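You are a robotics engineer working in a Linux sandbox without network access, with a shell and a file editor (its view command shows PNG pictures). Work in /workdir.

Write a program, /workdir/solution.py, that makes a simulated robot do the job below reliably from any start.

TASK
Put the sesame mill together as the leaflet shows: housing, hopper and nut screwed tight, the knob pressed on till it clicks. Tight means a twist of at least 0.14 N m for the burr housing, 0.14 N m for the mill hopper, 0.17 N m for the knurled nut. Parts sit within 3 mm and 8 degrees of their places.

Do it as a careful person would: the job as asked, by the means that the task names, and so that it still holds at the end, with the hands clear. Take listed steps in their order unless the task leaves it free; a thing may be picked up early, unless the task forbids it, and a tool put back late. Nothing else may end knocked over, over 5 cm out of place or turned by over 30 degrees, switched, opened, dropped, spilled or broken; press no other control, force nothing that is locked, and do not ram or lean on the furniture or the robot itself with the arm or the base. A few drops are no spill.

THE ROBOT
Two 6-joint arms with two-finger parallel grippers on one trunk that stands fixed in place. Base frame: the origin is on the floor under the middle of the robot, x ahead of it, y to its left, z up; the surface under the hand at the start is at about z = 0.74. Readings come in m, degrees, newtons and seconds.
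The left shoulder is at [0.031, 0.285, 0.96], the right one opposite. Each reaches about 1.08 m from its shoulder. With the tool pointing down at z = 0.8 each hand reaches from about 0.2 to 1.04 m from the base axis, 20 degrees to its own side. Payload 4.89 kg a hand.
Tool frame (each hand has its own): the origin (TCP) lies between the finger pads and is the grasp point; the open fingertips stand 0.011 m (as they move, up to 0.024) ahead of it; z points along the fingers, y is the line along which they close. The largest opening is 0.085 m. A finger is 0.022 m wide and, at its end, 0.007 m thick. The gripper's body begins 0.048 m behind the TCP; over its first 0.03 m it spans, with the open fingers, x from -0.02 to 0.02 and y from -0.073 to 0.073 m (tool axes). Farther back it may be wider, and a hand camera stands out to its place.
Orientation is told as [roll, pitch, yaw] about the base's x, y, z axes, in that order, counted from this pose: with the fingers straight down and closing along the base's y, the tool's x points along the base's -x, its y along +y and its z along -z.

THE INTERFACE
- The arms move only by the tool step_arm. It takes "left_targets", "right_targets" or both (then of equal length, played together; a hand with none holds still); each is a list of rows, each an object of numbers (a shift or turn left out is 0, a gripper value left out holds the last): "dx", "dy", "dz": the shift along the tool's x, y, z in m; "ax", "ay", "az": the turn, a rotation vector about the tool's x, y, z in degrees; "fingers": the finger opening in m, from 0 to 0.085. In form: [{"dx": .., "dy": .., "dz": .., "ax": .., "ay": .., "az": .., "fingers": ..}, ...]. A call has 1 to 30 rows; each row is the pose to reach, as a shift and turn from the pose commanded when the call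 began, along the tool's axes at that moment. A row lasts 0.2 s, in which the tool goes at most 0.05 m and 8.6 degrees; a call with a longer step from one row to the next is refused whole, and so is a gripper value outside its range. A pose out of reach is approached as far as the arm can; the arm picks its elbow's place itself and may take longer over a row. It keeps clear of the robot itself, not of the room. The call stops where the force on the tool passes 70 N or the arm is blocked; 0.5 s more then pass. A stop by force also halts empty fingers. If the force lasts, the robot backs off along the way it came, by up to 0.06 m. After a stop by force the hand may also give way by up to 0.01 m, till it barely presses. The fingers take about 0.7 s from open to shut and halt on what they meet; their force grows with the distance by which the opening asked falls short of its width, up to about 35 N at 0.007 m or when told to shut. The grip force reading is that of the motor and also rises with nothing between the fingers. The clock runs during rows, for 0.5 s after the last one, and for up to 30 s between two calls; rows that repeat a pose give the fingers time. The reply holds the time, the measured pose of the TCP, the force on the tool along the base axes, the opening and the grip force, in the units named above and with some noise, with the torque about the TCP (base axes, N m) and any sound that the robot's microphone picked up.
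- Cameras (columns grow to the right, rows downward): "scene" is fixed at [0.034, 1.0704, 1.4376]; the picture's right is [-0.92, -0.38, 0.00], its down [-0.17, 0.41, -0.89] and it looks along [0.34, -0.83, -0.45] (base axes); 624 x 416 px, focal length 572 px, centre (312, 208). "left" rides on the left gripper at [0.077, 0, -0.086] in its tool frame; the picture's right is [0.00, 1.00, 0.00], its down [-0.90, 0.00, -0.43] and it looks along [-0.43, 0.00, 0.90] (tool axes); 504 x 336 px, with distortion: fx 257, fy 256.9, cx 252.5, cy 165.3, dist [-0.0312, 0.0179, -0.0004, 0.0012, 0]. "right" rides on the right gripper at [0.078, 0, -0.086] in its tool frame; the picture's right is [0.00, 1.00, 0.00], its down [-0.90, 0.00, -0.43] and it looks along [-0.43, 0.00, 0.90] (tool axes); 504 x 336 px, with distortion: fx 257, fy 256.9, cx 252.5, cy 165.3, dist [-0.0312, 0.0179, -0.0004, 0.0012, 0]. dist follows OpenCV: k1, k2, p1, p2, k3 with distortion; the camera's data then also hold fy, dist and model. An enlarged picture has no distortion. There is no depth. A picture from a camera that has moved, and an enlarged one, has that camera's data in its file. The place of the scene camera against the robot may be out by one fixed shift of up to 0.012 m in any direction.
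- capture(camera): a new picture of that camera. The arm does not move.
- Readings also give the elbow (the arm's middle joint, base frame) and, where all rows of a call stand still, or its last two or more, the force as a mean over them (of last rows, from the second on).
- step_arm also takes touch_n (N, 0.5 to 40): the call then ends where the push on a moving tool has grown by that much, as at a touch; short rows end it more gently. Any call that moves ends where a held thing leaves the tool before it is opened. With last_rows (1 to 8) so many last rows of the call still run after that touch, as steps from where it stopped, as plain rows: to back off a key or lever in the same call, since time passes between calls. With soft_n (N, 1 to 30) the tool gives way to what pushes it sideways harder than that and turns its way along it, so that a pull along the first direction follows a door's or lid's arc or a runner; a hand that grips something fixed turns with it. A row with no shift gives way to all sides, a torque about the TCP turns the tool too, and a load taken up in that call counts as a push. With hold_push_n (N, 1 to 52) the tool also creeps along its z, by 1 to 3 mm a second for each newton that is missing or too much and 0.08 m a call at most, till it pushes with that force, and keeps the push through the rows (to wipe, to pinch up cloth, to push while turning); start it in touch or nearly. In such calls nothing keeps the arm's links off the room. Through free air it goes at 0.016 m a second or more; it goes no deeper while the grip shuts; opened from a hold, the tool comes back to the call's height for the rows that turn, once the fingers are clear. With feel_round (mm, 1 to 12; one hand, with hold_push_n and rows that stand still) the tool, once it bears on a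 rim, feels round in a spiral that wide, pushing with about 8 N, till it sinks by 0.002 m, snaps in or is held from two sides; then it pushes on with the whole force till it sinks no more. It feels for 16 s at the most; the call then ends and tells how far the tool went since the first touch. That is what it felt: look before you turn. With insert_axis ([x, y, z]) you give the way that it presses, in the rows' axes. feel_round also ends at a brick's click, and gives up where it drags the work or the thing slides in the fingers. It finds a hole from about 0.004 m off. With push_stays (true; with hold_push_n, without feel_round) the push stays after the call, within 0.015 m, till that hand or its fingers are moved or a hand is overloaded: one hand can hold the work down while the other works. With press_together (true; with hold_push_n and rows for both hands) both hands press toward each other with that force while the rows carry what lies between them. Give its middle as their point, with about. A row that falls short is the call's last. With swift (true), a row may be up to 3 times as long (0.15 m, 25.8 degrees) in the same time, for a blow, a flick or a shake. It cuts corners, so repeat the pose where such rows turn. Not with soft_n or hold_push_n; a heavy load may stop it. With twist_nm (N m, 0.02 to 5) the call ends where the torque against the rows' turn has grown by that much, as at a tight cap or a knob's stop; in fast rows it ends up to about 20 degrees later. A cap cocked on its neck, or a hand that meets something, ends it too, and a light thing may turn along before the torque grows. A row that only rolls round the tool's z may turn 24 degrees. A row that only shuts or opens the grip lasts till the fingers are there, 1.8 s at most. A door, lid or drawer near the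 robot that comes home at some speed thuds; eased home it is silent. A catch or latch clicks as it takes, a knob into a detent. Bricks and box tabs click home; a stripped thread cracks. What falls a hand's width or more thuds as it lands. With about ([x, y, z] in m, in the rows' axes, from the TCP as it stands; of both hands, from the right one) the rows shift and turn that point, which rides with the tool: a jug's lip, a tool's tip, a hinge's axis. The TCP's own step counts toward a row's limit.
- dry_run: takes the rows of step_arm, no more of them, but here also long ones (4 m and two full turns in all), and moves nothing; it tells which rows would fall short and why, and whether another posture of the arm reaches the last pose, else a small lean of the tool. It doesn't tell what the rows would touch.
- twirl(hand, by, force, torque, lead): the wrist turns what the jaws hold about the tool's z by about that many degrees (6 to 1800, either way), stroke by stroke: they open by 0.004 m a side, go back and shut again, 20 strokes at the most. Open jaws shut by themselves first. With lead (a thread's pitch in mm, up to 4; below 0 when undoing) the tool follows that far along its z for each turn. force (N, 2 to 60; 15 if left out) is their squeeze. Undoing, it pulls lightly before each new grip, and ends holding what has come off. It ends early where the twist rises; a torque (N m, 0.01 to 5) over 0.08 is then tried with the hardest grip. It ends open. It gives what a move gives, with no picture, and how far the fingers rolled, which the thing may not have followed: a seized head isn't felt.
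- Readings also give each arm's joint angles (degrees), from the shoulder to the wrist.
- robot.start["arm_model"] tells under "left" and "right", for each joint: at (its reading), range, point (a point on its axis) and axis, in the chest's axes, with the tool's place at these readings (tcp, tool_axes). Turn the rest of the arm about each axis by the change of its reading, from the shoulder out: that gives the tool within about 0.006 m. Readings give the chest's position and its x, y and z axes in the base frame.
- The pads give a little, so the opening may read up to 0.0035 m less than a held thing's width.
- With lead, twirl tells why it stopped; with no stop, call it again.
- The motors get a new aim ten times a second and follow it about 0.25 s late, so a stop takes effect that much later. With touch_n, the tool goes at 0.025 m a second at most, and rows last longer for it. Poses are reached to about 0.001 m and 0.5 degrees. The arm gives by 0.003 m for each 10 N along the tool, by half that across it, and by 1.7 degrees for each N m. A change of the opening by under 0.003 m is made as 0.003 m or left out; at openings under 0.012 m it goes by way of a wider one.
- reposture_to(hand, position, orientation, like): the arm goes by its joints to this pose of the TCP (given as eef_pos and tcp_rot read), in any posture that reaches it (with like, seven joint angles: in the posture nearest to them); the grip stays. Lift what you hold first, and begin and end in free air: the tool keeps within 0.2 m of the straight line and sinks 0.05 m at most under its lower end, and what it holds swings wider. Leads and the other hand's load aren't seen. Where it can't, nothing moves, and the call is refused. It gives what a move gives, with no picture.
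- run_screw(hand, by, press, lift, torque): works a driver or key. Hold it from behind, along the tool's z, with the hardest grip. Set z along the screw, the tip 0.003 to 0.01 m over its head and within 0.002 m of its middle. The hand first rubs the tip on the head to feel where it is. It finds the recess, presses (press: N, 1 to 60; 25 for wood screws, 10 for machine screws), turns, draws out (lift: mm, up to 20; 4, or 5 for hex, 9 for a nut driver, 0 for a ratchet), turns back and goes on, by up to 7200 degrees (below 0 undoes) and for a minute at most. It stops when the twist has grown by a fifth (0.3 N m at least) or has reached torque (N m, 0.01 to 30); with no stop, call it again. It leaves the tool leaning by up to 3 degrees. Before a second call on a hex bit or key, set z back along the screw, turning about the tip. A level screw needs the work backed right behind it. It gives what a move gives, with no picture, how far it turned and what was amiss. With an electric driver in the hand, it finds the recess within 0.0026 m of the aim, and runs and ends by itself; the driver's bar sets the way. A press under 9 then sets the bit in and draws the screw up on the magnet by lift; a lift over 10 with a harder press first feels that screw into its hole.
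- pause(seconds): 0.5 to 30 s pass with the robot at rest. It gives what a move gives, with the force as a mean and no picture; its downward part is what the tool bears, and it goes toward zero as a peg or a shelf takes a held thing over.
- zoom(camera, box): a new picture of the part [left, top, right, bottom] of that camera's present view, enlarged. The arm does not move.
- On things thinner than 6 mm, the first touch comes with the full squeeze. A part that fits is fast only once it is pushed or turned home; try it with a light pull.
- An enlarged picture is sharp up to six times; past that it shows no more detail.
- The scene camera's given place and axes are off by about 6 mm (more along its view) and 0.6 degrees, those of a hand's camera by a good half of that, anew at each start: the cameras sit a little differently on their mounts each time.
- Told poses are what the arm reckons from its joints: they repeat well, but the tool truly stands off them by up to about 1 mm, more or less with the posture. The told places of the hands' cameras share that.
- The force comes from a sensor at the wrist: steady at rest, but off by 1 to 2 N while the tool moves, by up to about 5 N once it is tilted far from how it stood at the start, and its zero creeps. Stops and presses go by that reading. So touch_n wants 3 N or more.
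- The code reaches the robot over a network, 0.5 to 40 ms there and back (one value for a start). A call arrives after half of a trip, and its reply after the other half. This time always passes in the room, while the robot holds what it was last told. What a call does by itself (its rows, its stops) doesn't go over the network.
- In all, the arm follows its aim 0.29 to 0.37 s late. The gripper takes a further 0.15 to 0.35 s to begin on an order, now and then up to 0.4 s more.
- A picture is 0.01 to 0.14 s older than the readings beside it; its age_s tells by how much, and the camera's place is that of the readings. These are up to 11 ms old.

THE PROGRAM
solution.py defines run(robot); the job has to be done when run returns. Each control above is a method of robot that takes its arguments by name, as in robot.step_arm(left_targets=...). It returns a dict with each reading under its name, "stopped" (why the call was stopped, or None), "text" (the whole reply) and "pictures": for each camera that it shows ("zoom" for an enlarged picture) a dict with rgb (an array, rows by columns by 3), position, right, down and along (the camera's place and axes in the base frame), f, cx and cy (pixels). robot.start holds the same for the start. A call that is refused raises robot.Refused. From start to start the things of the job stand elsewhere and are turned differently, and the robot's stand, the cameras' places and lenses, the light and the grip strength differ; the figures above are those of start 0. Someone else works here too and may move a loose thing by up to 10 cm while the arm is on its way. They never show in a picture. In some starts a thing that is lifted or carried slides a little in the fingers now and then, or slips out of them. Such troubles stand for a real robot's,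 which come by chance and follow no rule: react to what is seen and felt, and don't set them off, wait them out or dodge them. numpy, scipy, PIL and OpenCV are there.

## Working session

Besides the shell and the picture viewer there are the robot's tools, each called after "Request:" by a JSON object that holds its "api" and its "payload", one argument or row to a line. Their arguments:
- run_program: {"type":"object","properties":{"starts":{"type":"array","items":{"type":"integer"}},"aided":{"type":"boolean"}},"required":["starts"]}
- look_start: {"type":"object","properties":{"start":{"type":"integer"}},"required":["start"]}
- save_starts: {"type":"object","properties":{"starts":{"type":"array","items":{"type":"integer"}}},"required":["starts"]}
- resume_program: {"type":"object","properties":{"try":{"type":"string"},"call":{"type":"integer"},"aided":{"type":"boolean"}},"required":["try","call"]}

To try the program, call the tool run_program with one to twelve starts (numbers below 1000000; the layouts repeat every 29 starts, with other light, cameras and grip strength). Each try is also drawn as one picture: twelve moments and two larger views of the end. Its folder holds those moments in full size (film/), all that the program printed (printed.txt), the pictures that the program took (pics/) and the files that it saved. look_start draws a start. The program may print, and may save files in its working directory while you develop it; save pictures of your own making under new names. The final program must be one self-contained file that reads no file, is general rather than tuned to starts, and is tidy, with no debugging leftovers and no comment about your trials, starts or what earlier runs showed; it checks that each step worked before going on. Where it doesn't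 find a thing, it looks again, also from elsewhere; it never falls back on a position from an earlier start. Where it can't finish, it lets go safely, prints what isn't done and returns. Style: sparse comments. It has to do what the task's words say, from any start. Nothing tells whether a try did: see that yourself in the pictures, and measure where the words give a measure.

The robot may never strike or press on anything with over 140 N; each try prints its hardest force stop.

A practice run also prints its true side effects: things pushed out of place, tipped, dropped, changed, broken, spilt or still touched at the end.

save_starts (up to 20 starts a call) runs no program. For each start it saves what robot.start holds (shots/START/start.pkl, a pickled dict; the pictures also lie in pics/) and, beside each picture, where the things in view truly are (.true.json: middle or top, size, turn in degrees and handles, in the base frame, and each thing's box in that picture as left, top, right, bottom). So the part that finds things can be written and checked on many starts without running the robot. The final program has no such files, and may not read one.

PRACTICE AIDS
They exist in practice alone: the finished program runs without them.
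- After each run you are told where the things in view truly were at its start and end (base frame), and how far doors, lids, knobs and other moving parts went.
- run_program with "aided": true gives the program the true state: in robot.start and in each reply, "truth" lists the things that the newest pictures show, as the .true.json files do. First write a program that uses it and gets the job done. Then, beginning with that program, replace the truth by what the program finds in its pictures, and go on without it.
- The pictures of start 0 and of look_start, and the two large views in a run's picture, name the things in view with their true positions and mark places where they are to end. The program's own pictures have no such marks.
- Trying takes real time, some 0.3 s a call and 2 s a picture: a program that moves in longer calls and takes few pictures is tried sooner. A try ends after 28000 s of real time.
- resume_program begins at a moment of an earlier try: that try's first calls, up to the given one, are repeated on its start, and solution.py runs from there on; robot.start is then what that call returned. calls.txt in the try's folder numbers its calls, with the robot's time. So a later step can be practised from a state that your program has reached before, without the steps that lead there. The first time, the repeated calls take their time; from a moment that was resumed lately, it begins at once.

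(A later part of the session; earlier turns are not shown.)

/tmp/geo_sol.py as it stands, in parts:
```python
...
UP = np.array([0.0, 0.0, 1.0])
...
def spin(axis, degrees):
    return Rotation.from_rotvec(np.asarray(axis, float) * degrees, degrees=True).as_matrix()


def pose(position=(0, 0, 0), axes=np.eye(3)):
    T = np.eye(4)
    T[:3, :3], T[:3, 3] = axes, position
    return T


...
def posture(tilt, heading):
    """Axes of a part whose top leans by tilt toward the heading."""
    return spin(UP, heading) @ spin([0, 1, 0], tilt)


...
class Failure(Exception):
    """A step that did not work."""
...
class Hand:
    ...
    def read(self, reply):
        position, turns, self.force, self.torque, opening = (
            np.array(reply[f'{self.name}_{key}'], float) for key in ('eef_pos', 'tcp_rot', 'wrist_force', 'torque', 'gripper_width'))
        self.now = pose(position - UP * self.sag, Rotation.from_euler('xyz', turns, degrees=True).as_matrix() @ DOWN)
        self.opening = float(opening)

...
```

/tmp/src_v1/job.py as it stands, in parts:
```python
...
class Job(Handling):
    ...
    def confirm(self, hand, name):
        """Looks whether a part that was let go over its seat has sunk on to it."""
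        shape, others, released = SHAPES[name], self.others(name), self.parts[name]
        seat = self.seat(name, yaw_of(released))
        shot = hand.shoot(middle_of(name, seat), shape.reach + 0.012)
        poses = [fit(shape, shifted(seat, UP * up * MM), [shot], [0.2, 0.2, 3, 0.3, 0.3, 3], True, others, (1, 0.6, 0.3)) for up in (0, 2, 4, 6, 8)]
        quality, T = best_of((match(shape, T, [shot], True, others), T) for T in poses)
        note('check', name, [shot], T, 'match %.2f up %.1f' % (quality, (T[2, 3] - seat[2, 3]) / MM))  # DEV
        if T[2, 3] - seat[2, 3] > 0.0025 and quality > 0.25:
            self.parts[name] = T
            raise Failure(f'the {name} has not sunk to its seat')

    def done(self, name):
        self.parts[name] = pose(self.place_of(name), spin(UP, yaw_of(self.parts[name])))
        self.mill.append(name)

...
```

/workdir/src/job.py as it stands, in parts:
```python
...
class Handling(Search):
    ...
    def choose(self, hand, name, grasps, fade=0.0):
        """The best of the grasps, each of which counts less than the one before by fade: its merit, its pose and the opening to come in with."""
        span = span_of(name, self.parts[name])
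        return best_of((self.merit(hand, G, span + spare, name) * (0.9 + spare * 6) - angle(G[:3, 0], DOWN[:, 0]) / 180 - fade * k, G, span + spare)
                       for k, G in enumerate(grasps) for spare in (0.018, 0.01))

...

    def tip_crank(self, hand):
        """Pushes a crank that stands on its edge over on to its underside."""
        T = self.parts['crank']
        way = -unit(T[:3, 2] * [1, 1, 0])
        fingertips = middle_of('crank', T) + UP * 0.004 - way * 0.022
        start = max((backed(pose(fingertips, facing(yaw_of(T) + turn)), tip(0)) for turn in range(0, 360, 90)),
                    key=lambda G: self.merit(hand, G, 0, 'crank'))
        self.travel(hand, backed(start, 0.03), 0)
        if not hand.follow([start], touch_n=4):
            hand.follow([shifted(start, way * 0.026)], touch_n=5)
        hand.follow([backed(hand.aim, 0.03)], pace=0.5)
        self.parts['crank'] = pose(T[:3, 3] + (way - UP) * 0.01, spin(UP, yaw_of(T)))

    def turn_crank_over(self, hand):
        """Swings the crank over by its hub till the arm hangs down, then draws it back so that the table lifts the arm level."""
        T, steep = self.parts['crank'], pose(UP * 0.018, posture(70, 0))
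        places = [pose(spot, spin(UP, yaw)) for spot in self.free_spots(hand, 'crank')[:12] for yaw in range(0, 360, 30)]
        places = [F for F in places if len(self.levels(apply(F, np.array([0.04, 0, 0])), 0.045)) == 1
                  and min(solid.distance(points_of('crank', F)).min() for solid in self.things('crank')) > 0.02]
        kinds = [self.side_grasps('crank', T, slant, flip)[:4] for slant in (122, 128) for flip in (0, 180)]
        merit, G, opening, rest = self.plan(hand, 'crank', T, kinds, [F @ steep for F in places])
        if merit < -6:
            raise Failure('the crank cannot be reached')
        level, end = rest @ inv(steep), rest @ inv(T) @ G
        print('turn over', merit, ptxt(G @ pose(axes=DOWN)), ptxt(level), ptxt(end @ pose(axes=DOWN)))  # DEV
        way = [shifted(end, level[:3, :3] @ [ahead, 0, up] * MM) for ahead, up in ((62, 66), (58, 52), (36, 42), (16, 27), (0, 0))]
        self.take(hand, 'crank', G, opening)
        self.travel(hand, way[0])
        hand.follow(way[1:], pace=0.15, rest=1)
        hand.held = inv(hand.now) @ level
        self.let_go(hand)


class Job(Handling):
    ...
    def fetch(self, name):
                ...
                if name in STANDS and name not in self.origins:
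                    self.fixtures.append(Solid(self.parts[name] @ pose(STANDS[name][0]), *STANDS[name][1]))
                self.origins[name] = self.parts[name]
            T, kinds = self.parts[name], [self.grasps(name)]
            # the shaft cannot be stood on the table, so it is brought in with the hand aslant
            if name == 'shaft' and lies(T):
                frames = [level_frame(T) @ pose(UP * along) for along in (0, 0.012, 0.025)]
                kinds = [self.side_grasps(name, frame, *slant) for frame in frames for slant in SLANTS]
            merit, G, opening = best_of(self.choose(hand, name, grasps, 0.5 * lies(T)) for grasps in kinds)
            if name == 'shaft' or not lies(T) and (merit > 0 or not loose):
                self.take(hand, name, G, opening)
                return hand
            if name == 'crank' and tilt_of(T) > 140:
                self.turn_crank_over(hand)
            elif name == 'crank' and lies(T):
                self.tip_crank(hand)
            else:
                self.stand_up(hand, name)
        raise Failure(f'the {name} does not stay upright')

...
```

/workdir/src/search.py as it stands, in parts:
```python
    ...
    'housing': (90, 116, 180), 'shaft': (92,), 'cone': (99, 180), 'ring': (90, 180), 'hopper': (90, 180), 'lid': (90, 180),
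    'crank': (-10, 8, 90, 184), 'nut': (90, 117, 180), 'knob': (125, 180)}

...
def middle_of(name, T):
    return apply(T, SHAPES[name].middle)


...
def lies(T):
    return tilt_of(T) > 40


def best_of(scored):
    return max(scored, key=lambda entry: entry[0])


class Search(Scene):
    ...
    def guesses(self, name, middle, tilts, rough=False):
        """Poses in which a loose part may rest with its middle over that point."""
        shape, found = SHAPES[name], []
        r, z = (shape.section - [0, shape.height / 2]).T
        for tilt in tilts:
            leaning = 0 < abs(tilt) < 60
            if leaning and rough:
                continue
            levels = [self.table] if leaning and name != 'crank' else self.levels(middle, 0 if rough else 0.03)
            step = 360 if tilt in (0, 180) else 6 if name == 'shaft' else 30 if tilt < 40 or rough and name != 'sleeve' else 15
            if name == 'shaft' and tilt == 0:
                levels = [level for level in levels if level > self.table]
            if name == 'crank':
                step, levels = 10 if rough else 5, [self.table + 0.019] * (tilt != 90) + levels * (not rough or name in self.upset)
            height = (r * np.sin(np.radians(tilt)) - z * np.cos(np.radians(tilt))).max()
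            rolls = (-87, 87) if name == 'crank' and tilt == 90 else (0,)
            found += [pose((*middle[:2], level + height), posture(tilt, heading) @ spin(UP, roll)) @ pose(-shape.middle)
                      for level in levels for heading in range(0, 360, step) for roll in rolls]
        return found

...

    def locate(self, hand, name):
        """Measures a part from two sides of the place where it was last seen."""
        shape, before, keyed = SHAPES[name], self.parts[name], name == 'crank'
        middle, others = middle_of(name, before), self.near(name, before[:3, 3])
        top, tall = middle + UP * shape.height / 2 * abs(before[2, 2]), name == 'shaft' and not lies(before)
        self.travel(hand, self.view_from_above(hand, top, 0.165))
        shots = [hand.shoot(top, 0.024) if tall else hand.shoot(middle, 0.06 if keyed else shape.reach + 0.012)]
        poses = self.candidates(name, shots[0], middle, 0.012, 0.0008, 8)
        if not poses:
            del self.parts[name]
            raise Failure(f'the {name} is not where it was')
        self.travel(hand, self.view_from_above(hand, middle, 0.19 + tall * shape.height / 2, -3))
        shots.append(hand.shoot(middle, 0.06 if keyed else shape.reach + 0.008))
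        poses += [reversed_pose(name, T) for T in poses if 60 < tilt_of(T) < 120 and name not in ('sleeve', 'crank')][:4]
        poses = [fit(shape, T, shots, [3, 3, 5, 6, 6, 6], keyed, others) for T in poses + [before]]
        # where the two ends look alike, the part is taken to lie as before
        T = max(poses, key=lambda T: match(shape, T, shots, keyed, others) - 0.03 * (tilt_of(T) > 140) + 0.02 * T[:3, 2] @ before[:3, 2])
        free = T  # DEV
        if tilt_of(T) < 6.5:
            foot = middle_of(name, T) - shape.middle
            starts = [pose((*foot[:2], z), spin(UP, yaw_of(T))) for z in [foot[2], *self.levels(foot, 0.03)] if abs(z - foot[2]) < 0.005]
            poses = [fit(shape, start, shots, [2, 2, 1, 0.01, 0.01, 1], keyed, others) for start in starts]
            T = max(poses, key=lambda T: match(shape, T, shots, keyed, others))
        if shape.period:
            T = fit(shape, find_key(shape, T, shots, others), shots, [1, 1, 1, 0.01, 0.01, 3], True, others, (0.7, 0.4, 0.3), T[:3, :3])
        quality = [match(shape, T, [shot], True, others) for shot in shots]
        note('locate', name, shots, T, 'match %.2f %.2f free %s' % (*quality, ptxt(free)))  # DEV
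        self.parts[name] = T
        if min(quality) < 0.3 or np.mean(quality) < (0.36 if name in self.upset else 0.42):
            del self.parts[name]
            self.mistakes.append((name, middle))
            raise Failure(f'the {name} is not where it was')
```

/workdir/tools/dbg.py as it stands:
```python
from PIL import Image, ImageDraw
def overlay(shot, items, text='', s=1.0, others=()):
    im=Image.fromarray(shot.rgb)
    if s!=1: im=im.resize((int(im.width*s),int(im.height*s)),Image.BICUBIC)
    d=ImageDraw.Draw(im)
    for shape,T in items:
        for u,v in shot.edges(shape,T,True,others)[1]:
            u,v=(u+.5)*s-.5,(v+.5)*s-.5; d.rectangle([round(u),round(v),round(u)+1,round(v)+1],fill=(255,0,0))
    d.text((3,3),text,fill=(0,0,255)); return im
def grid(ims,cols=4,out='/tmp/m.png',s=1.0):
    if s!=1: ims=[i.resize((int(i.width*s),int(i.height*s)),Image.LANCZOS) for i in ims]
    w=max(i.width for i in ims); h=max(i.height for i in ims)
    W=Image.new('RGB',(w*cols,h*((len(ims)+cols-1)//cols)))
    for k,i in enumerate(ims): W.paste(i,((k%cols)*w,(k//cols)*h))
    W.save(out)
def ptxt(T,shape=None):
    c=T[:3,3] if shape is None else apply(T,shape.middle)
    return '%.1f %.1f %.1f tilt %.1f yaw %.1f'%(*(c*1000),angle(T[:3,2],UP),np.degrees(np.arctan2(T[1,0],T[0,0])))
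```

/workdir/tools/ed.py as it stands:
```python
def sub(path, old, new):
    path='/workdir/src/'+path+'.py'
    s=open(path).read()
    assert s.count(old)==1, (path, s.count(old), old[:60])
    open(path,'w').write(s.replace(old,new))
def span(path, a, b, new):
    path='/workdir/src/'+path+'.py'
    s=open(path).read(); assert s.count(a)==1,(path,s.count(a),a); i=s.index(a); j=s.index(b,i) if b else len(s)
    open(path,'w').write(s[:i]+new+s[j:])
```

```bash
cd /workdir && ls runs/042_start10 | head -50; grep -n "" runs/042_start10/trace.txt | sed -n 1,140p | cut -c1-220
```

```text
calls.txt
film
film.png
log.pkl
pics
printed.txt
solution.py
state_down_conelie.pkl
state_down_crankflip.pkl
state_down_nutflip.pkl
state_down_ringflip.pkl
state_up_conelie.pkl
state_up_crankflip.pkl
state_up_nutflip.pkl
state_up_ringflip.pkl
trace.txt
1:[14] glance cup (696.7 29.6 741.5 t1.1>132 y0.2) cup 0.72 @0.6990,0.0270,0.7630
2:calibrate left 6 [  2.57   4.12   3.94   0.64   4.05  -2.29 699.74  36.69 786.4 ] 0.155
3:calibrate right 6 [  2.14  -4.96   4.46  -1.33   2.21  -0.21 700.81  36.65 787.25] 0.186
4:boards [[0.638, 0.282, -1.5], [0.598, -0.265, 7.5]] leaflet (832.5 27.5 740.4 t0.0>0 y6.0) front [0.4075  0.00875]
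5:[66] glance ring (505.3 449.2 741.2 t0.6>89 y-149.8) ring 0.75 housing 0.31 cone 0.28 @0.5055,0.4515,0.7524
6:[70] glance lid (510.2 -396.0 749.3 t2.9>98 y0.1) lid 0.76 knob 0.32 hopper 0.23 @0.5090,-0.3970,0.7579
7:[74] glance cone (596.7 339.6 750.6 t1.1>-146 y-0.0) cone 0.60 crank 0.36 knob 0.21 @0.5955,0.3380,0.7625
8:[78] glance sleeve (761.5 329.8 749.8 t0.5>158 y0.0) sleeve 0.79 knob 0.32 cone 0.26 @0.7610,0.3300,0.7719
9:[82] glance knob (749.9 -280.9 753.0 t89.2>-62 y-49.1) knob 0.65 sleeve 0.24 crank 0.17 @0.7580,-0.2955,0.7520
10:[85] glance nut (602.8 -258.7 749.2 t2.0>2 y-0.0) nut 0.71 knob 0.61 sleeve 0.23 @0.6025,-0.2585,0.7579
11:[89] glance hopper (585.4 -51.2 741.4 t0.4>-145 y0.1) hopper 0.64 ring 0.41 lid 0.36 @0.5855,-0.0485,0.7654
12:[93] glance housing (481.3 200.0 748.1 t12.8>174 y-180.0) housing 0.53 hopper 0.36 lid 0.30 @0.4785,0.1985,0.7554
13:[97] glance crank (680.0 -183.6 759.5 t0.7>-145 y-83.0) crank 0.74 cone 0.44 shaft 0.17 @0.6785,-0.1845,0.7655
14:[101] glance shaft (724.9 199.2 751.0 t0.2>141 y0.0) shaft 0.69 knob 0.43 sleeve 0.28 @0.7235,0.1980,0.8031
15:[101] snapshot up_crankflip t=201
16:[106] locate crank (678.9 -183.9 759.0 t0.0>-173 y-83.1) match 0.77 0.72 free (679.0 -183.8 759.1 t1.0>-163 y-83.1)
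17:[113] gripped crank 0.0189 merit 14.3 (679.0 -184.8 785.2 t0.2>123 y-83.5)
18:[116] held crank (619.9 -184.2 768.5 t0.3>58 y-143.0) kept match 0.71 (-1.0 -0.1 -26.2 t0.2>26 y0.4) -> (-0.8 -0.2 -26.6 t0.3>168 y0.8) kept 0.70
19:[125] locate crank (620.3 -184.1 749.1 t0.0>-95 y-144.2) match 0.76 0.66 free (620.4 -184.2 749.2 t0.7>153 y-144.2)
20:turn over 13.365117434418789 (631.7 -175.8 773.6 t58.0>36 y35.8) (594.3 -169.1 749.4 t0.0>-9 y-60.0) (586.1 -155.0 776.5 t52.0>120 y-60.0)
21:[128] gripped crank 0.0189 merit 14.6 (631.7 -176.0 773.6 t57.9>36 y35.9)
22:[137] locate crank (594.4 -170.2 761.9 t175.3>-43 y-60.9) match 0.71 0.68 free (594.5 -170.2 761.8 t175.3>-43 y-61.9)
23:[137] snapshot down_crankflip t=287
24:[159] glance crank (1100.3 -179.1 747.1 t90.1>-86 y-176.0) crank 0.68 @1.0870,-0.2000,0.7499
25:Again: the right arm cannot look there 160
26:Again: the right arm cannot look there 160
27:[160] snapshot up_conelie t=352
28:[165] locate cone (595.8 339.8 749.5 t0.0>175 y11.5) match 0.65 0.67 free (596.4 339.9 749.7 t1.8>-170 y-0.0)
29:[172] gripped cone 0.0181 merit 18.0 (595.5 340.0 788.0 t0.1>-64 y-18.8)
30:topple 24.0 (662.8 339.6 829.3 t68.0>180 y0.0)
31:[177] snapshot down_conelie t=383
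32:[201] glance cone (736.9 335.6 774.9 t178.7>20 y180.0) cone 0.66 @0.7375,0.3355,0.7625
33:[206] locate cone (735.8 335.8 776.1 t179.3>77 y-158.7) match 0.83 0.72 free (735.8 335.8 776.3 t179.3>77 y-180.0)
34:stand up 16.515890269391342 (723.8 341.0 784.5 t49.9>157 y155.4) (714.4 350.7 762.7 t99.0>60 y141.1) (711.3 345.4 777.0 t31.0>-120 y60.0)
35:[214] gripped cone 0.0235 merit 18.0 (723.8 341.5 785.2 t49.8>157 y155.4)
36:[217] held cone (714.6 351.0 783.2 t99.2>60 y141.4) kept match 0.59 (-1.7 0.5 -16.0 t130.1>0 y57.2) -> (-1.7 0.2 -15.9 t130.2>1 y57.7) kept 0.60
37:[225] locate cone (711.5 365.7 762.4 t97.3>73 y-40.3) match 0.57 0.61 free (711.5 365.5 762.1 t97.3>73 y-121.2)
38:stand up 16.132014087724986 (722.4 402.4 769.5 t72.3>73 y73.4) (715.2 378.2 749.4 t0.0>-150 y13.9) (704.9 372.3 786.4 t25.0>-150 y30.0)
39:[232] gripped cone 0.0172 merit 18.0 (723.0 401.9 769.6 t72.4>74 y73.1)
40:[235] held cone (716.0 377.6 768.2 t1.7>28 y13.1) kept match 0.55 (-4.6 0.8 -38.4 t24.9>-0 y-17.5) -> (-4.4 0.3 -39.2 t26.4>-1 y-18.5) kept 0.44
41:[243] locate cone (716.0 377.9 749.4 t0.0>178 y16.4) match 0.70 0.69 free (716.1 377.9 749.7 t0.8>-167 y0.0)
42:[250] gripped cone 0.0181 merit 18.0 (716.5 377.4 787.9 t0.4>-138 y-14.0)
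43:[252] held cone (715.4 377.5 774.3 t0.3>90 y16.6) kept match 0.65 (-0.8 0.2 -38.5 t0.4>57 y30.4) -> (-0.7 -0.1 -38.5 t0.6>74 y30.6) kept 0.64
44:[254] held cone (715.8 377.8 769.4 t0.5>163 y16.0) kept match 0.65 (-0.7 -0.1 -38.5 t0.6>74 y30.6) -> (-0.7 -0.1 -38.5 t0.6>75 y30.5) kept 0.65
45:Not a failure: cone:lie True 258
46:[258] snapshot up_nutflip t=523
47:[263] locate nut (602.4 -258.9 748.9 t0.0>177 y-0.0) match 0.79 0.66 free (602.9 -259.0 748.7 t2.2>170 y-0.0)
48:stand up 15.455943570218341 (602.4 -277.6 775.1 t50.0>-90 y90.0) (595.1 -263.1 761.5 t90.0>30 y120.0) (587.1 -267.7 780.2 t40.0>-150 y-150.0)
49:[270] gripped nut 0.0229 merit 18.0 (602.9 -278.3 775.5 t50.2>-90 y90.2)
50:[271] STOP 0.0304 0.0 stopped in row 3 (right hand): the held thing left the tool; the commanded pose is now the measured one
51:Again (upsetting): the nut slipped out
52:[273] snapshot down_nutflip t=557
53:[297] glance nut (606.5 -247.1 748.9 t1.1>-112 y0.0) nut 0.72 @0.6050,-0.2485,0.7579
54:[302] locate nut (604.3 -247.4 749.9 t0.0>-174 y0.0) match 0.74 0.64 free (604.8 -247.3 749.8 t2.1>-173 y0.0)
55:[306] gripped nut 0.0424 merit 18.0 (604.0 -247.8 788.5 t0.3>-45 y0.0)
56:Again: the nut was not gripped 308
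57:[312] locate nut (604.4 -247.2 749.6 t0.0>-179 y0.0) match 0.75 0.64 free (605.0 -247.3 749.3 t2.2>166 y0.0)
58:[316] gripped nut 0.0424 merit 18.0 (604.4 -248.2 790.2 t0.4>-101 y-44.6)
59:Again: the nut was not gripped 318
60:[318] snapshot up_ringflip t=634
61:[323] locate ring (504.0 449.4 741.3 t0.0>-113 y-40.9) match 0.69 0.72 free (504.1 449.4 741.2 t0.1>-109 y-90.3)
62:stand up 17.139867974783403 (511.3 457.7 766.1 t50.0>49 y49.1) (504.0 437.4 760.8 t90.0>90 y-0.0) (504.0 436.6 771.8 t40.0>-90 y90.0)
63:[329] gripped ring 0.0487 merit 18.0 (511.2 457.7 766.2 t50.0>49 y49.0)
64:[332] held ring (504.3 437.3 780.2 t90.1>90 y-0.5) kept match 0.22 (-6.4 -0.1 -9.0 t130.0>0 y-89.9) -> (-6.3 -0.0 -8.9 t130.0>-1 y-90.5) kept 0.22
65:[340] locate ring (500.2 462.2 761.2 t87.2>-91 y179.2) match 0.54 0.59 free (500.2 462.1 761.2 t87.2>-91 y89.8)
66:stand up 17.08806643010074 (500.2 465.0 770.0 t57.8>89 y89.4) (500.1 450.2 740.4 t0.0>106 y-176.9) (500.1 441.3 766.8 t35.0>-90 y90.0)
67:[347] gripped ring 0.0491 merit 18.0 (499.8 464.9 770.1 t58.0>89 y89.4)
68:[350] held ring (499.8 451.5 761.0 t3.6>-81 y-177.8) kept match 0.30 (-7.6 -0.4 -26.7 t34.8>-0 y92.6) -> (-6.4 0.3 -27.3 t31.1>-1 y91.4) kept 0.25
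69:[358] locate ring (499.9 451.7 765.0 t179.5>156 y171.0) match 0.76 0.73 free (500.0 451.7 765.1 t179.5>156 y-176.7)
70:[358] snapshot down_ringflip t=716
71:[382] glance ring (501.0 451.4 765.3 t179.6>-85 y-180.0) ring 0.68 @0.5000,0.4505,0.7524
72:[387] locate ring (500.0 451.8 764.7 t179.2>-132 y170.8) match 0.78 0.71 free (500.0 451.8 764.7 t179.2>-132 y179.9)
73:stand up 17.145204588835462 (508.9 458.2 765.3 t50.8>36 y35.6) (499.9 439.6 760.8 t90.0>90 y180.0) (499.9 438.8 771.8 t40.0>-90 y90.0)
74:[394] gripped ring 0.0407 merit 18.0 (508.6 458.6 766.4 t50.9>36 y35.8)
75:[397] held ring (498.9 438.9 781.6 t88.6>90 y178.5) kept match 0.54 (-5.6 -0.5 -9.6 t129.9>-0 y122.6) -> (-5.8 0.1 -8.9 t128.7>-0 y121.3) kept 0.47
76:[405] locate ring (497.7 466.3 763.4 t94.6>-88 y172.2) match 0.48 0.62 free (497.7 466.4 763.4 t94.6>-88 y104.8)
77:stand up 16.89370906772325 (498.5 442.2 773.0 t36.6>-88 y92.0) (498.1 454.4 740.4 t0.0>-25 y-144.9) (503.8 464.3 763.8 t58.0>60 y60.0)
78:[412] gripped ring 0.0407 merit 18.0 (498.5 443.0 772.9 t36.7>-88 y91.7)
79:[416] held ring (498.2 454.5 759.7 t1.1>152 y-145.7) kept match 0.13 (13.1 0.0 -21.6 t57.9>-180 y139.1) -> (13.1 -0.4 -21.6 t57.9>179 y138.0) kept 0.13
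80:[424] locate ring (496.9 453.5 765.0 t179.2>-156 y-161.3) match 0.74 0.71 free (496.9 453.5 765.0 t179.2>-156 y179.9)
81:stand up 17.10825846518285 (501.8 463.3 765.7 t50.6>63 y64.3) (496.8 441.4 760.8 t90.0>90 y180.0) (496.8 440.6 771.8 t40.0>-90 y90.0)
82:[431] gripped ring 0.0407 merit 18.0 (501.3 463.1 766.6 t50.4>63 y64.7)
83:[434] held ring (496.4 440.3 781.5 t89.0>90 y178.5) kept match 0.53 (-5.5 -0.3 -9.2 t130.2>-0 y122.5) -> (-5.6 0.3 -8.6 t129.2>-1 y120.4) kept 0.46
84:[442] locate ring (496.0 443.6 761.2 t84.6>91 y171.4) match 0.58 0.46 free (495.9 443.5 761.5 t84.6>91 y103.2)
85:stand up 17.134638806569036 (495.4 465.7 774.8 t26.6>91 y-88.5) (495.6 455.5 740.4 t0.0>-77 y117.9) (495.6 444.0 763.8 t58.0>-90 y-90.0)
86:[449] gripped ring 0.0407 merit 18.0 (495.1 465.5 775.2 t26.7>91 y-87.9)
87:[452] held ring (495.7 455.4 759.4 t5.5>93 y118.5) kept match 0.63 (13.3 0.2 -22.4 t57.9>179 y-135.7) -> (14.2 0.1 -23.0 t63.4>180 y-130.2) kept 0.36
88:[460] locate ring (495.8 455.8 740.7 t0.0>-143 y132.1) match 0.75 0.73 free (495.9 455.8 740.6 t0.2>-127 y-179.9)
89:[467] gripped ring 0.0407 merit 18.0 (496.0 455.8 780.8 t0.3>-48 y-3.2)
90:[469] held ring (495.5 455.7 765.7 t0.2>143 y132.2) kept match 0.58 (-0.0 -0.2 -40.1 t0.3>135 y135.3) -> (-0.1 0.1 -40.2 t0.4>137 y135.3) kept 0.57
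91:[471] held ring (495.7 456.0 760.4 t0.3>145 y132.0) kept match 0.60 (-0.1 0.1 -40.2 t0.4>137 y135.3) -> (-0.1 0.0 -40.2 t0.5>138 y135.1) kept 0.60
92:Not a failure: ring:flip True 475
93:end t=936 calls=476
```

```bash
cd /workdir && cat src/dev.py; cat runs/042_start10/calls.txt | sed -n 296,322p | cut -c1-260
```

```text
# ---- dev wrapper
import re, pickle, base64, zlib, traceback, io
from PIL import Image, ImageDraw
np.set_printoptions(suppress=True, linewidth=200)
LOG = []
COUNT = [0]
NAMES = dict(cup='mill cup', shaft='mill shaft', cone='cone burr', ring='ring burr', sleeve='spacer sleeve', lid='hopper lid', crank='mill crank',
             housing='burr housing', hopper='mill hopper', nut='knurled nut', knob='crank knob')


def ptxt(T):
    return '(%.1f %.1f %.1f t%.1f>%.0f y%.1f)' % (*(T[:3, 3] * 1000), angle(T[:3, 2], UP), np.degrees(np.arctan2(T[1, 2], T[0, 2])), yaw_of(T))


def note(tag, name, shots, T, text='', quiet=False):
    if not quiet:
        print('[%d]' % COUNT[0], tag, name, '' if T is None else ptxt(T), text)
    LOG.append((COUNT[0], tag, name, [{k: v for k, v in s.__dict__.items() if k != 'cache'} for s in shots], T, text))


class Proxy:
    def __init__(self, robot):
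        self.__dict__['r'] = robot

    def __getattr__(self, k):
        v = getattr(self.r, k)
        if k in ('start', 'Refused'):
            return v

        def f(**a):
            COUNT[0] += 1
            o = v(**a)
            CLOCK[0] = o.get('t', CLOCK[0])
            if o['stopped'] and 'as much as was asked' not in o['stopped'] and 'amount asked' not in o['stopped']:
                print('[%d] STOP' % COUNT[0], o['left_gripper_width'], o['right_gripper_width'], o['stopped'][:200])
            for line in o['text'].split('\n'):
                if 'heard' in line.lower():
                    print('[%d] SOUND' % COUNT[0], line[:200])
            return o
        return f


CLOCK = [0]


def snapshot(job, tag):
    state = dict(count=COUNT[0], job={k: v for k, v in job.__dict__.items() if k not in ('hands', 'fixtures', 'left', 'right')},
                 fixtures=[(s.back, s.half) for s in job.fixtures],
                 hands=[{k: v for k, v in h.__dict__.items() if k not in ('robot', 'links')} for h in job.hands])
    pickle.dump(state, open('state_%s.pkl' % tag, 'wb'))
    print('[%d] snapshot %s t=%.0f' % (COUNT[0], tag, CLOCK[0]))


def restore(job):
    state = pickle.loads(zlib.decompress(base64.b64decode(STATE)))
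    COUNT[0] = state['count']
    job.__dict__.update(state['job'])
    for h, d in zip(job.hands, state['hands']):
        h.__dict__.update(d)
    job.fixtures = [Solid(inv(b), *half) for b, half in state['fixtures']]


def resume(job, left):
    if STATE:
        restore(job)
    return [name for name in left if name not in job.mill]


def true_survey(job):
    have = {t['name']: t for t in job.left.robot.start['truth']}
    job.fixtures = []
    best = min(TRUTH, key=lambda L: sum(np.abs(np.array(L[n]['centre']) - have[n]['centre']).sum() for n in have if n in L))
    for k, n in NAMES.items():
        if n not in best:
            continue
        t = best[n]
        R = spin(UP, t['yaw']) if t['tilt'] < 45 else posture(t['tilt'], t['yaw'])
        job.parts[k] = pose(t['centre'], R) @ pose(-SHAPES[k].middle - ([0.032, 0, 0.003] if k == 'crank' else np.zeros(3)))
    for n in ('burr board', 'crank board'):
        job.boards.append((*best[n]['centre'][:2], best[n]['yaw'] + 90))
    job.front = np.array([min(b[0] for b in job.boards) - 0.18, np.mean([b[1] for b in job.boards])])
    t = best['mill leaflet']
    job.fixtures.append(Solid(pose(t['centre'], spin(UP, t['yaw'] + 90) @ spin([0, 1, 0], 36)) @ pose((0.1, 0, 0)), 0.1, 0.21, 0.165))
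    job.fixtures.append(Solid(pose((t['centre'][0] + 1.19, 0, 1)), 1, 3, 3))


_print = print
TRACE = []


def print(*a):
    line = ' '.join(map(str, a))
    TRACE.append(line)
    if re.match(r'Again|Not |The mill|end t|Traceback|.*(SLID|SOUND heard: thud|STOP)', line):
        _print(line[:150] if not line.startswith('Traceback') else line)


def run(robot):
    if STATE:
        robot.start.update(pickle.loads(zlib.decompress(base64.b64decode(MODEL))))
    try:
        main(Proxy(robot))
    except Exception:
        print(traceback.format_exc())
    finally:
        print('end t=%.0f calls=%d' % (CLOCK[0], COUNT[0]))
        pickle.dump(LOG, open('log.pkl', 'wb'))
        open('trace.txt', 'w').write('\n'.join(TRACE) + '\n')
296 601.2 s step_arm
297 601.2 s zoom
298 604.8 s step_arm
299 609.9 s step_arm
300 609.9 s zoom
301 612.0 s step_arm
302 612.0 s zoom
303 614.4 s step_arm
304 615.5 s step_arm
305 616.5 s step_arm
306 617.8 s step_arm
307 619.0 s step_arm
308 619.8 s step_arm
309 621.8 s step_arm
310 621.9 s zoom
311 623.9 s step_arm
312 623.9 s zoom
313 628.1 s step_arm
314 629.1 s step_arm
315 630.1 s step_arm
316 631.5 s step_arm
317 632.7 s step_arm
318 633.5 s step_arm
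319 640.2 s step_arm
320 641.3 s step_arm
321 641.3 s zoom
322 643.1 s step_arm
```

```bash
cd /workdir && grep -n "shaft" runs/042_start20/trace.txt runs/040_start*/trace.txt | cut -c1-220; grep -n boards runs/042_start20/trace.txt runs/040_start*/trace.txt; cat tools/relocate.py; cat tools/showlog.py
```

```text
runs/042_start20/trace.txt:14:[98] glance shaft (642.7 153.6 751.3 t0.4>144 y0.0) shaft 0.63 knob 0.33 sleeve 0.22 @0.6430,0.1525,0.8033
runs/042_start20/trace.txt:87:[401] snapshot up_shaftlie t=774
runs/042_start20/trace.txt:88:[405] locate shaft (642.1 154.1 750.1 t0.0>180 y28.6) match 0.62 0.49 free (642.3 154.0 750.6 t0.3>179 y-0.0)
runs/042_start20/trace.txt:89:[412] gripped shaft 0.0073 merit 18.0 (641.5 153.9 846.3 t0.2>89 y-1.4)
runs/042_start20/trace.txt:91:[417] snapshot down_shaftlie t=801
runs/042_start20/trace.txt:92:[437] glance shaft (742.2 199.6 753.2 t89.2>178 y173.3) shaft 0.49 @0.6875,0.1985,0.7448
runs/042_start20/trace.txt:93:[441] glance shaft (623.7 -204.7 749.0 t0.6>-7 y-0.0) shaft 0.05 @0.6411,-0.2087,0.7538
runs/042_start20/trace.txt:94:[444] glance shaft (410.1 -234.3 748.7 t90.0>6 y-162.3) shaft 0.25 @0.4440,-0.2225,0.8033
runs/042_start20/trace.txt:95:[448] glance shaft (685.7 91.7 752.2 t90.1>80 y-98.5) shaft 0.27 @0.6923,0.1431,0.7538
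runs/042_start20/trace.txt:96:[452] glance shaft (599.9 -201.1 762.5 t97.8>-97 y83.0) shaft 0.17 @0.5918,-0.2669,0.7538
runs/042_start20/trace.txt:97:[456] glance shaft (722.9 -342.6 754.8 t92.1>-87 y92.1) shaft 0.22 @0.7248,-0.4052,0.7538
runs/042_start20/trace.txt:98:[460] glance shaft (649.0 -267.3 739.8 t3.2>23 y-0.0) shaft 0.42 @0.6460,-0.2675,0.8033
runs/042_start20/trace.txt:99:[464] glance shaft (770.2 -386.3 750.1 t93.3>18 y-162.0) shaft 0.00 @0.8072,-0.3747,0.7448
runs/042_start20/trace.txt:100:[468] glance shaft (705.2 246.8 748.7 t89.6>80 y85.0) shaft 0.23 @0.7168,0.2990,0.7538
runs/042_start20/trace.txt:101:[472] glance shaft (619.5 -463.3 754.2 t92.0>4 y-174.1) shaft 0.24 @0.6852,-0.4612,0.7448
runs/042_start20/trace.txt:102:[477] locate shaft (740.0 200.1 756.1 t92.3>-180 y86.2) match 0.43 0.42 free (740.2 200.1 755.9 t92.3>-180 y0.2)
runs/042_start20/trace.txt:103:[482] gripped shaft 0.0 merit 17.3 (672.3 199.8 781.2 t34.3>180 y0.4)
runs/042_start20/trace.txt:104:Again: the shaft was not gripped.
runs/042_start20/trace.txt:105:[488] locate shaft (741.1 199.7 754.3 t89.9>-179 y91.3) match 0.47 0.42 free (741.1 199.6 754.1 t89.9>-179 y156.2)
runs/042_start20/trace.txt:106:[495] gripped shaft 0.0 merit 17.8 (661.4 198.3 781.0 t36.1>-179 y1.4)
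runs/042_start20/trace.txt:107:Again: the shaft was not gripped.
runs/042_start20/trace.txt:108:[501] locate shaft (741.2 198.9 754.8 t92.4>179 y85.1) match 0.43 0.40 free (741.3 198.9 754.7 t92.4>179 y-0.3)
runs/042_start20/trace.txt:109:[508] gripped shaft 0.0079 merit 2.5 (673.6 199.7 776.1 t34.2>-180 y-0.9)
runs/042_start20/trace.txt:111:[512] held shaft (678.8 71.5 826.5 t55.7>-119 y-163.2) SLID match 0.58 (44.0 -0.5 -55.6 t58.2>180 y134.8) -> (42.0 0.1 -56.0 t55.6>-180 y137.2) kept 0.42
runs/042_start20/trace.txt:112:[516] lowered shaft left 1.7 palm -83.8 True [ 1.2 -1.3  1.7]
runs/042_start20/trace.txt:113:Not a failure: shaft:lie fitted 518
runs/040_start1/trace.txt:10:[83] glance crank (615.6 -264.4 758.7 t0.8>-113 y-97.6) crank 0.79 cone 0.38 shaft 0.24 @0.6150,-0.2645,0.7653
runs/040_start1/trace.txt:14:[98] glance shaft (614.2 236.5 749.7 t0.4>-117 y0.0) shaft 0.64 knob 0.44 sleeve 0.27 @0.6135,0.2355,0.8029
runs/040_start1/trace.txt:38:[213] snapshot up_shaft t=427
runs/040_start1/trace.txt:39:[217] locate shaft (613.8 235.4 750.0 t0.0>-106 y-25.0) match 0.68 0.51 free (614.0 235.7 749.9 t0.4>-118 y0.0)
runs/040_start1/trace.txt:40:[224] gripped shaft 0.0073 merit 18.0 (613.6 235.5 845.7 t0.2>-58 y5.0)
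runs/040_start1/trace.txt:42:[229] snapshot down_shaft t=453
runs/040_start1/trace.txt:43:[249] glance shaft (745.4 238.5 742.4 t92.4>179 y-0.8) shaft 0.40 @0.6930,0.2380,0.7444
runs/040_start1/trace.txt:44:[253] glance shaft (737.4 242.1 766.5 t98.1>-180 y-0.1) shaft 0.39 @0.6740,0.2395,0.7534
runs/040_start1/trace.txt:45:[255] glance shaft (827.9 356.2 747.4 t91.8>7 y-174.3) shaft 0.01 @0.8977,0.3497,0.7444
runs/040_start1/trace.txt:46:[258] glance shaft (374.1 321.0 749.3 t93.1>93 y-90.1) shaft 0.22 @0.3690,0.3670,0.7534
runs/040_start1/trace.txt:47:[262] glance shaft (521.4 -187.4 747.2 t86.0>-9 y-8.9) shaft 0.23 @0.5738,-0.1967,0.7444
runs/040_start1/trace.txt:48:[266] glance shaft (668.0 230.3 750.0 t90.2>94 y-60.0) shaft 0.28 @0.6584,0.3005,0.7534
runs/040_start1/trace.txt:49:[270] glance shaft (542.7 438.9 747.0 t88.4>3 y-0.9) shaft 0.36 @0.6072,0.4442,0.7534
runs/040_start1/trace.txt:50:[274] glance shaft (809.3 -255.1 750.0 t93.3>180 y0.0) shaft 0.31 @0.7514,-0.2617,0.7444
runs/040_start1/trace.txt:51:[278] glance shaft (468.3 -438.6 756.5 t95.6>174 y-5.9) shaft 0.28 @0.4110,-0.4379,0.7534
runs/040_start1/trace.txt:52:[282] glance shaft (542.7 438.7 747.3 t88.6>4 y11.7) shaft 0.36 @0.5933,0.4372,0.7534
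runs/040_start1/trace.txt:53:[287] locate shaft (744.2 239.3 753.8 t91.4>179 y87.0) match 0.49 0.39 free (744.2 239.3 753.2 t91.4>179 y1.4)
runs/040_start1/trace.txt:54:[294] gripped shaft 0.0081 merit 18.0 (677.5 240.4 768.8 t33.6>179 y-0.6)
runs/040_start1/trace.txt:56:[298] held shaft (600.0 72.8 822.6 t49.6>-150 y167.5) SLID match 0.48 (47.2 -0.1 -49.4 t57.8>-180 y132.2) -> (42.5 -0.5 -54.8 t49.9>-180 y137.4) kept 0.33
runs/040_start1/trace.txt:57:[302] lowered shaft left 0.5 palm -85.3 True [-1.4 -1.8  4.5]
runs/040_start1/trace.txt:58:Not a failure: shaft:lie fitted 305
runs/040_start3/trace.txt:14:[100] glance shaft (660.6 194.4 750.7 t0.5>166 y0.0) shaft 0.67 knob 0.36 sleeve 0.26 @0.6580,0.1935,0.8031
runs/040_start6/trace.txt:14:[95] glance shaft (528.4 124.7 751.4 t0.6>133 y0.0) shaft 0.59 knob 0.32 sleeve 0.23 @0.5275,0.1235,0.8030
runs/040_start7/trace.txt:14:[99] glance shaft (628.6 173.3 749.7 t0.5>142 y0.0) shaft 0.66 knob 0.44 sleeve 0.25 @0.6270,0.1730,0.8028
runs/040_start7/trace.txt:150:[717] snapshot up_shaft t=1251
runs/040_start7/trace.txt:151:[721] locate shaft (627.6 173.7 749.7 t0.0>153 y-29.3) match 0.68 0.47 free (627.7 173.7 750.2 t0.3>165 y-0.0)
runs/040_start7/trace.txt:152:[728] gripped shaft 0.0072 merit 18.0 (628.1 174.0 846.4 t0.0>0 y0.7)
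runs/040_start7/trace.txt:154:[733] snapshot down_shaft t=1278
runs/040_start7/trace.txt:155:[747] glance shaft (896.1 314.1 748.4 t91.6>21 y-162.2) shaft 0.01 @0.9457,0.3493,0.7442
runs/040_start7/trace.txt:156:[751] glance shaft (748.5 189.1 748.4 t84.9>-151 y-149.5) shaft 0.54 @0.7006,0.1615,0.7532
runs/040_start7/trace.txt:157:[756] locate shaft (751.8 189.1 740.1 t87.1>-151 y-65.7) match 0.42 0.45 free (751.6 189.0 740.2 t87.1>-151 y-151.1)
runs/040_start7/trace.txt:158:[763] gripped shaft 0.008 merit 15.8 (694.5 157.7 767.0 t29.2>-151 y28.9)
runs/040_start7/trace.txt:160:[767] held shaft (608.0 -63.8 821.5 t50.6>179 y-140.6) SLID match 0.34 (43.9 -0.4 -55.4 t57.9>-180 y-133.3) -> (38.8 -1.8 -60.6 t50.6>179 y-140.3) kept 0.27
runs/040_start7/trace.txt:161:[771] lowered shaft left -2.5 palm -86.0 True [-0.7  0.9  3.4]
runs/040_start7/trace.txt:162:Not a failure: shaft:lie fitted 773
runs/042_start20/trace.txt:4:boards [[0.568, 0.247, -10.5], [0.575, -0.345, 4.5]] leaflet (765.0 -70.0 740.6 t0.0>0 y1.5) front [ 0.3725  -0.04875]
runs/040_start1/trace.txt:4:boards [[0.518, 0.31, 4.5], [0.515, -0.323, -7.5]] leaflet (712.5 -42.5 740.2 t0.0>0 y-4.5) front [ 0.3125  -0.00625]
runs/040_start3/trace.txt:4:boards [[0.555, 0.255, 10.5], [0.585, -0.36, 1.5]] leaflet (760.0 -80.0 740.4 t0.0>0 y-3.0) front [ 0.3725 -0.0525]
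runs/040_start6/trace.txt:4:boards [[0.435, 0.202, 1.5], [0.468, -0.378, 4.5]] leaflet (680.0 -37.5 740.3 t0.0>0 y9.0) front [ 0.275  -0.0875]
runs/040_start7/trace.txt:4:boards [[0.535, 0.247, 3.0], [0.505, -0.363, -4.5]] leaflet (710.0 -115.0 740.0 t0.0>0 y3.0) front [ 0.3125 -0.0575]
"""replays locate on logged pictures"""
import sys, pickle, glob, re, time, os
args=sys.argv[1:]; sys.argv=['x']
os.environ.setdefault('SOL','/tmp/sol.py')
exec(open('/workdir/tools/mock.py').read().split("class Mock")[0])
exec(open('/workdir/tools/dbg.py').read())
def mk(d):
    s=Shot.__new__(Shot); s.__dict__.update(d); s.cache={}; return s
pat,upset=args[0],int(args[1]); ims=[]
G['note']=lambda tag,name,shots,T,text='',quiet=False:(res.append((T,text)))
for run in args[2:]:
  for d in sorted(glob.glob('/workdir/runs/'+run+'*')):
    st=sorted(glob.glob(d+'/state_pre_housing.pkl'))+sorted(glob.glob(d+'/state_up_*.pkl'),key=os.path.getmtime)
    if not st: continue
    st=pickle.load(open(st[0],'rb'))['job']
    for n,tag,name,shots,T,text in pickle.load(open(d+'/log.pkl','rb')):
        if tag!='locate' or not re.search(pat,name): continue
        job=Search.__new__(Search); job.__dict__.update(st); job.parts={}
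        job.parts[name]=shifted(T,np.array([0.002,-0.002,0])); job.upset={name} if upset else set()
        job.travel=lambda *a:None; job.view_from_above=lambda *a:None
        S=[mk(s) for s in shots]; it=iter(S)
        class H: shoot=staticmethod(lambda *a:next(it))
        res=[]; t=time.time()
        try: job.locate(H,name); ok='ok'
        except Failure: ok='FAIL'
        print(d[14:],n,name,'was',ptxt(T),text[6:15],'now',ptxt(res[0][0]),res[0][1][6:15],ok,'%.1fs'%(time.time()-t),flush=True)
        ims+=[overlay(s,[(SHAPES[name],res[0][0])],'%s %d'%(d[14:],n)) for s in S]
grid(ims[:24],4,s=0.7)
import sys,pickle
src=''.join(open(f'/workdir/src/{p}.py').read() for p in ['kin','shapes','vision'])
exec(src); exec(open('/workdir/tools/dbg.py').read())
def mk(d):
    s=Shot.__new__(Shot); s.__dict__.update(d); s.cache={}; return s
def loadlog(run):
    import glob
    f=glob.glob(f'/workdir/runs/{run}*/log.pkl')[0] if not run.startswith('/') else run
    return [(n,tag,name,[mk(d) for d in shots],T,text) for n,tag,name,shots,T,text in pickle.load(open(f,'rb'))]
if __name__=='__main__':
    import argparse,re
    a=argparse.ArgumentParser(); a.add_argument('run',nargs='+'); a.add_argument('-k',default=''); a.add_argument('-c',type=int,default=3); a.add_argument('-s',type=float,default=1); a.add_argument('-n',action='store_true')
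    a=a.parse_args(); ims=[]
    for run in a.run:
      for n,tag,name,shots,T,text in loadlog(run):
        lab=f'{n} {tag} {name}'
        if re.search(a.k,lab):
            for s in shots: ims.append(overlay(s,[(SHAPES[name],T)] if name in SHAPES and T is not None and not a.n else [],run[-7:]+' '+lab+' '+text[:12]))
    print(len(ims)); grid(ims,a.c,s=a.s)
```

```bash
cd /workdir && cp -r src /tmp/src_v4 && cat > /tmp/e.py <<'EOF'
exec(open('/workdir/tools/ed.py').read())
sub('search', "'crank': (-10, 8, 90, 184)", "'crank': (-10, 8, 184)")
sub('search', "[self.table + 0.019] * (tilt != 90) + levels", "[self.table + 0.019] + levels")
sub('search', """            rolls = (-87, 87) if name == 'crank' and tilt == 90 else (0,)
            found += [pose((*middle[:2], level + height), posture(tilt, heading) @ spin(UP, roll)) @ pose(-shape.middle)
                      for level in levels for heading in range(0, 360, step) for roll in rolls]
""", """            found += [pose((*middle[:2], level + height), posture(tilt, heading)) @ pose(-shape.middle)
                      for level in levels for heading in range(0, 360, step)]
""")
sub('search', '''    def locate(self, hand, name):
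        """Measures a part from two sides of the place where it was last seen."""
''', '''    def measure(self, hand, name):
        """The pose of a part, from two sides of the place where it was last seen."""
''')
sub('search', """        if not poses:
            del self.parts[name]
            raise""", """        if not poses:
            raise""")
sub('search', """        self.parts[name] = T
        if min(quality) < 0.3 or np.mean(quality) < (0.36 if name in self.upset else 0.42):
            del self.parts[name]
            self.mistakes.append((name, middle))
            raise Failure(f'the {name} is not where it was')
""", """        if min(quality) < 0.3 or np.mean(quality) < (0.36 if name in self.upset else 0.42):
            raise Failure(f'the {name} is not where it was')
        return T

    def locate(self, hand, name):
        try:
            self.parts[name] = self.measure(hand, name)
        except Failure:
            self.mistakes.append((name, middle_of(name, self.parts.pop(name))))
            raise
""")
sub('search', "name not in ('sleeve', 'crank')][:4]", "name != 'sleeve'][:4]")
span('job', "    def tip_crank(", "    def turn_crank_over(", "")
sub('job', """            elif name == 'crank' and lies(T):
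                self.tip_crank(hand)
""", "")
sub('job', "merit, G, opening = best_of(self.choose(hand, name, grasps, 0.5 * lies(T)) for grasps in kinds)", "merit, G, opening = best_of(self.choose(hand, name, grasps, 2.1 * lies(T)) for grasps in kinds)")
EOF
cat tools/ed.py; python /tmp/e.py; grep -n "def turn_crank_over" -B6 -A3 src/job.py
```

```text
def sub(path, old, new):
    path='/workdir/src/'+path+'.py'
    s=open(path).read()
    assert s.count(old)==1, (path, s.count(old), old[:60])
    open(path,'w').write(s.replace(old,new))
def span(path, a, b, new):
    path='/workdir/src/'+path+'.py'
    s=open(path).read(); assert s.count(a)==1,(path,s.count(a),a); i=s.index(a); j=s.index(b,i) if b else len(s)
    open(path,'w').write(s[:i]+new+s[j:])
200-            raise Failure(f'the {name} cannot be reached')
201-        print('stand up', merit, ptxt(G @ pose(axes=DOWN)), ptxt(rest), ptxt(rest @ inv(T) @ G @ pose(axes=DOWN)))  # DEV
202-        self.origins[name] = rest
203-        self.take(hand, name, G, opening)
204-        self.set_down(hand, rest)
205-
206:    def turn_crank_over(self, hand):
207-        """Swings the crank over by its hub till the arm hangs down, then draws it back so that the table lifts the arm level."""
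208-        T, steep = self.parts['crank'], pose(UP * 0.018, posture(70, 0))
209-        places = [pose(spot, spin(UP, yaw)) for spot in self.free_spots(hand, 'crank')[:12] for yaw in range(0, 360, 30)]
```

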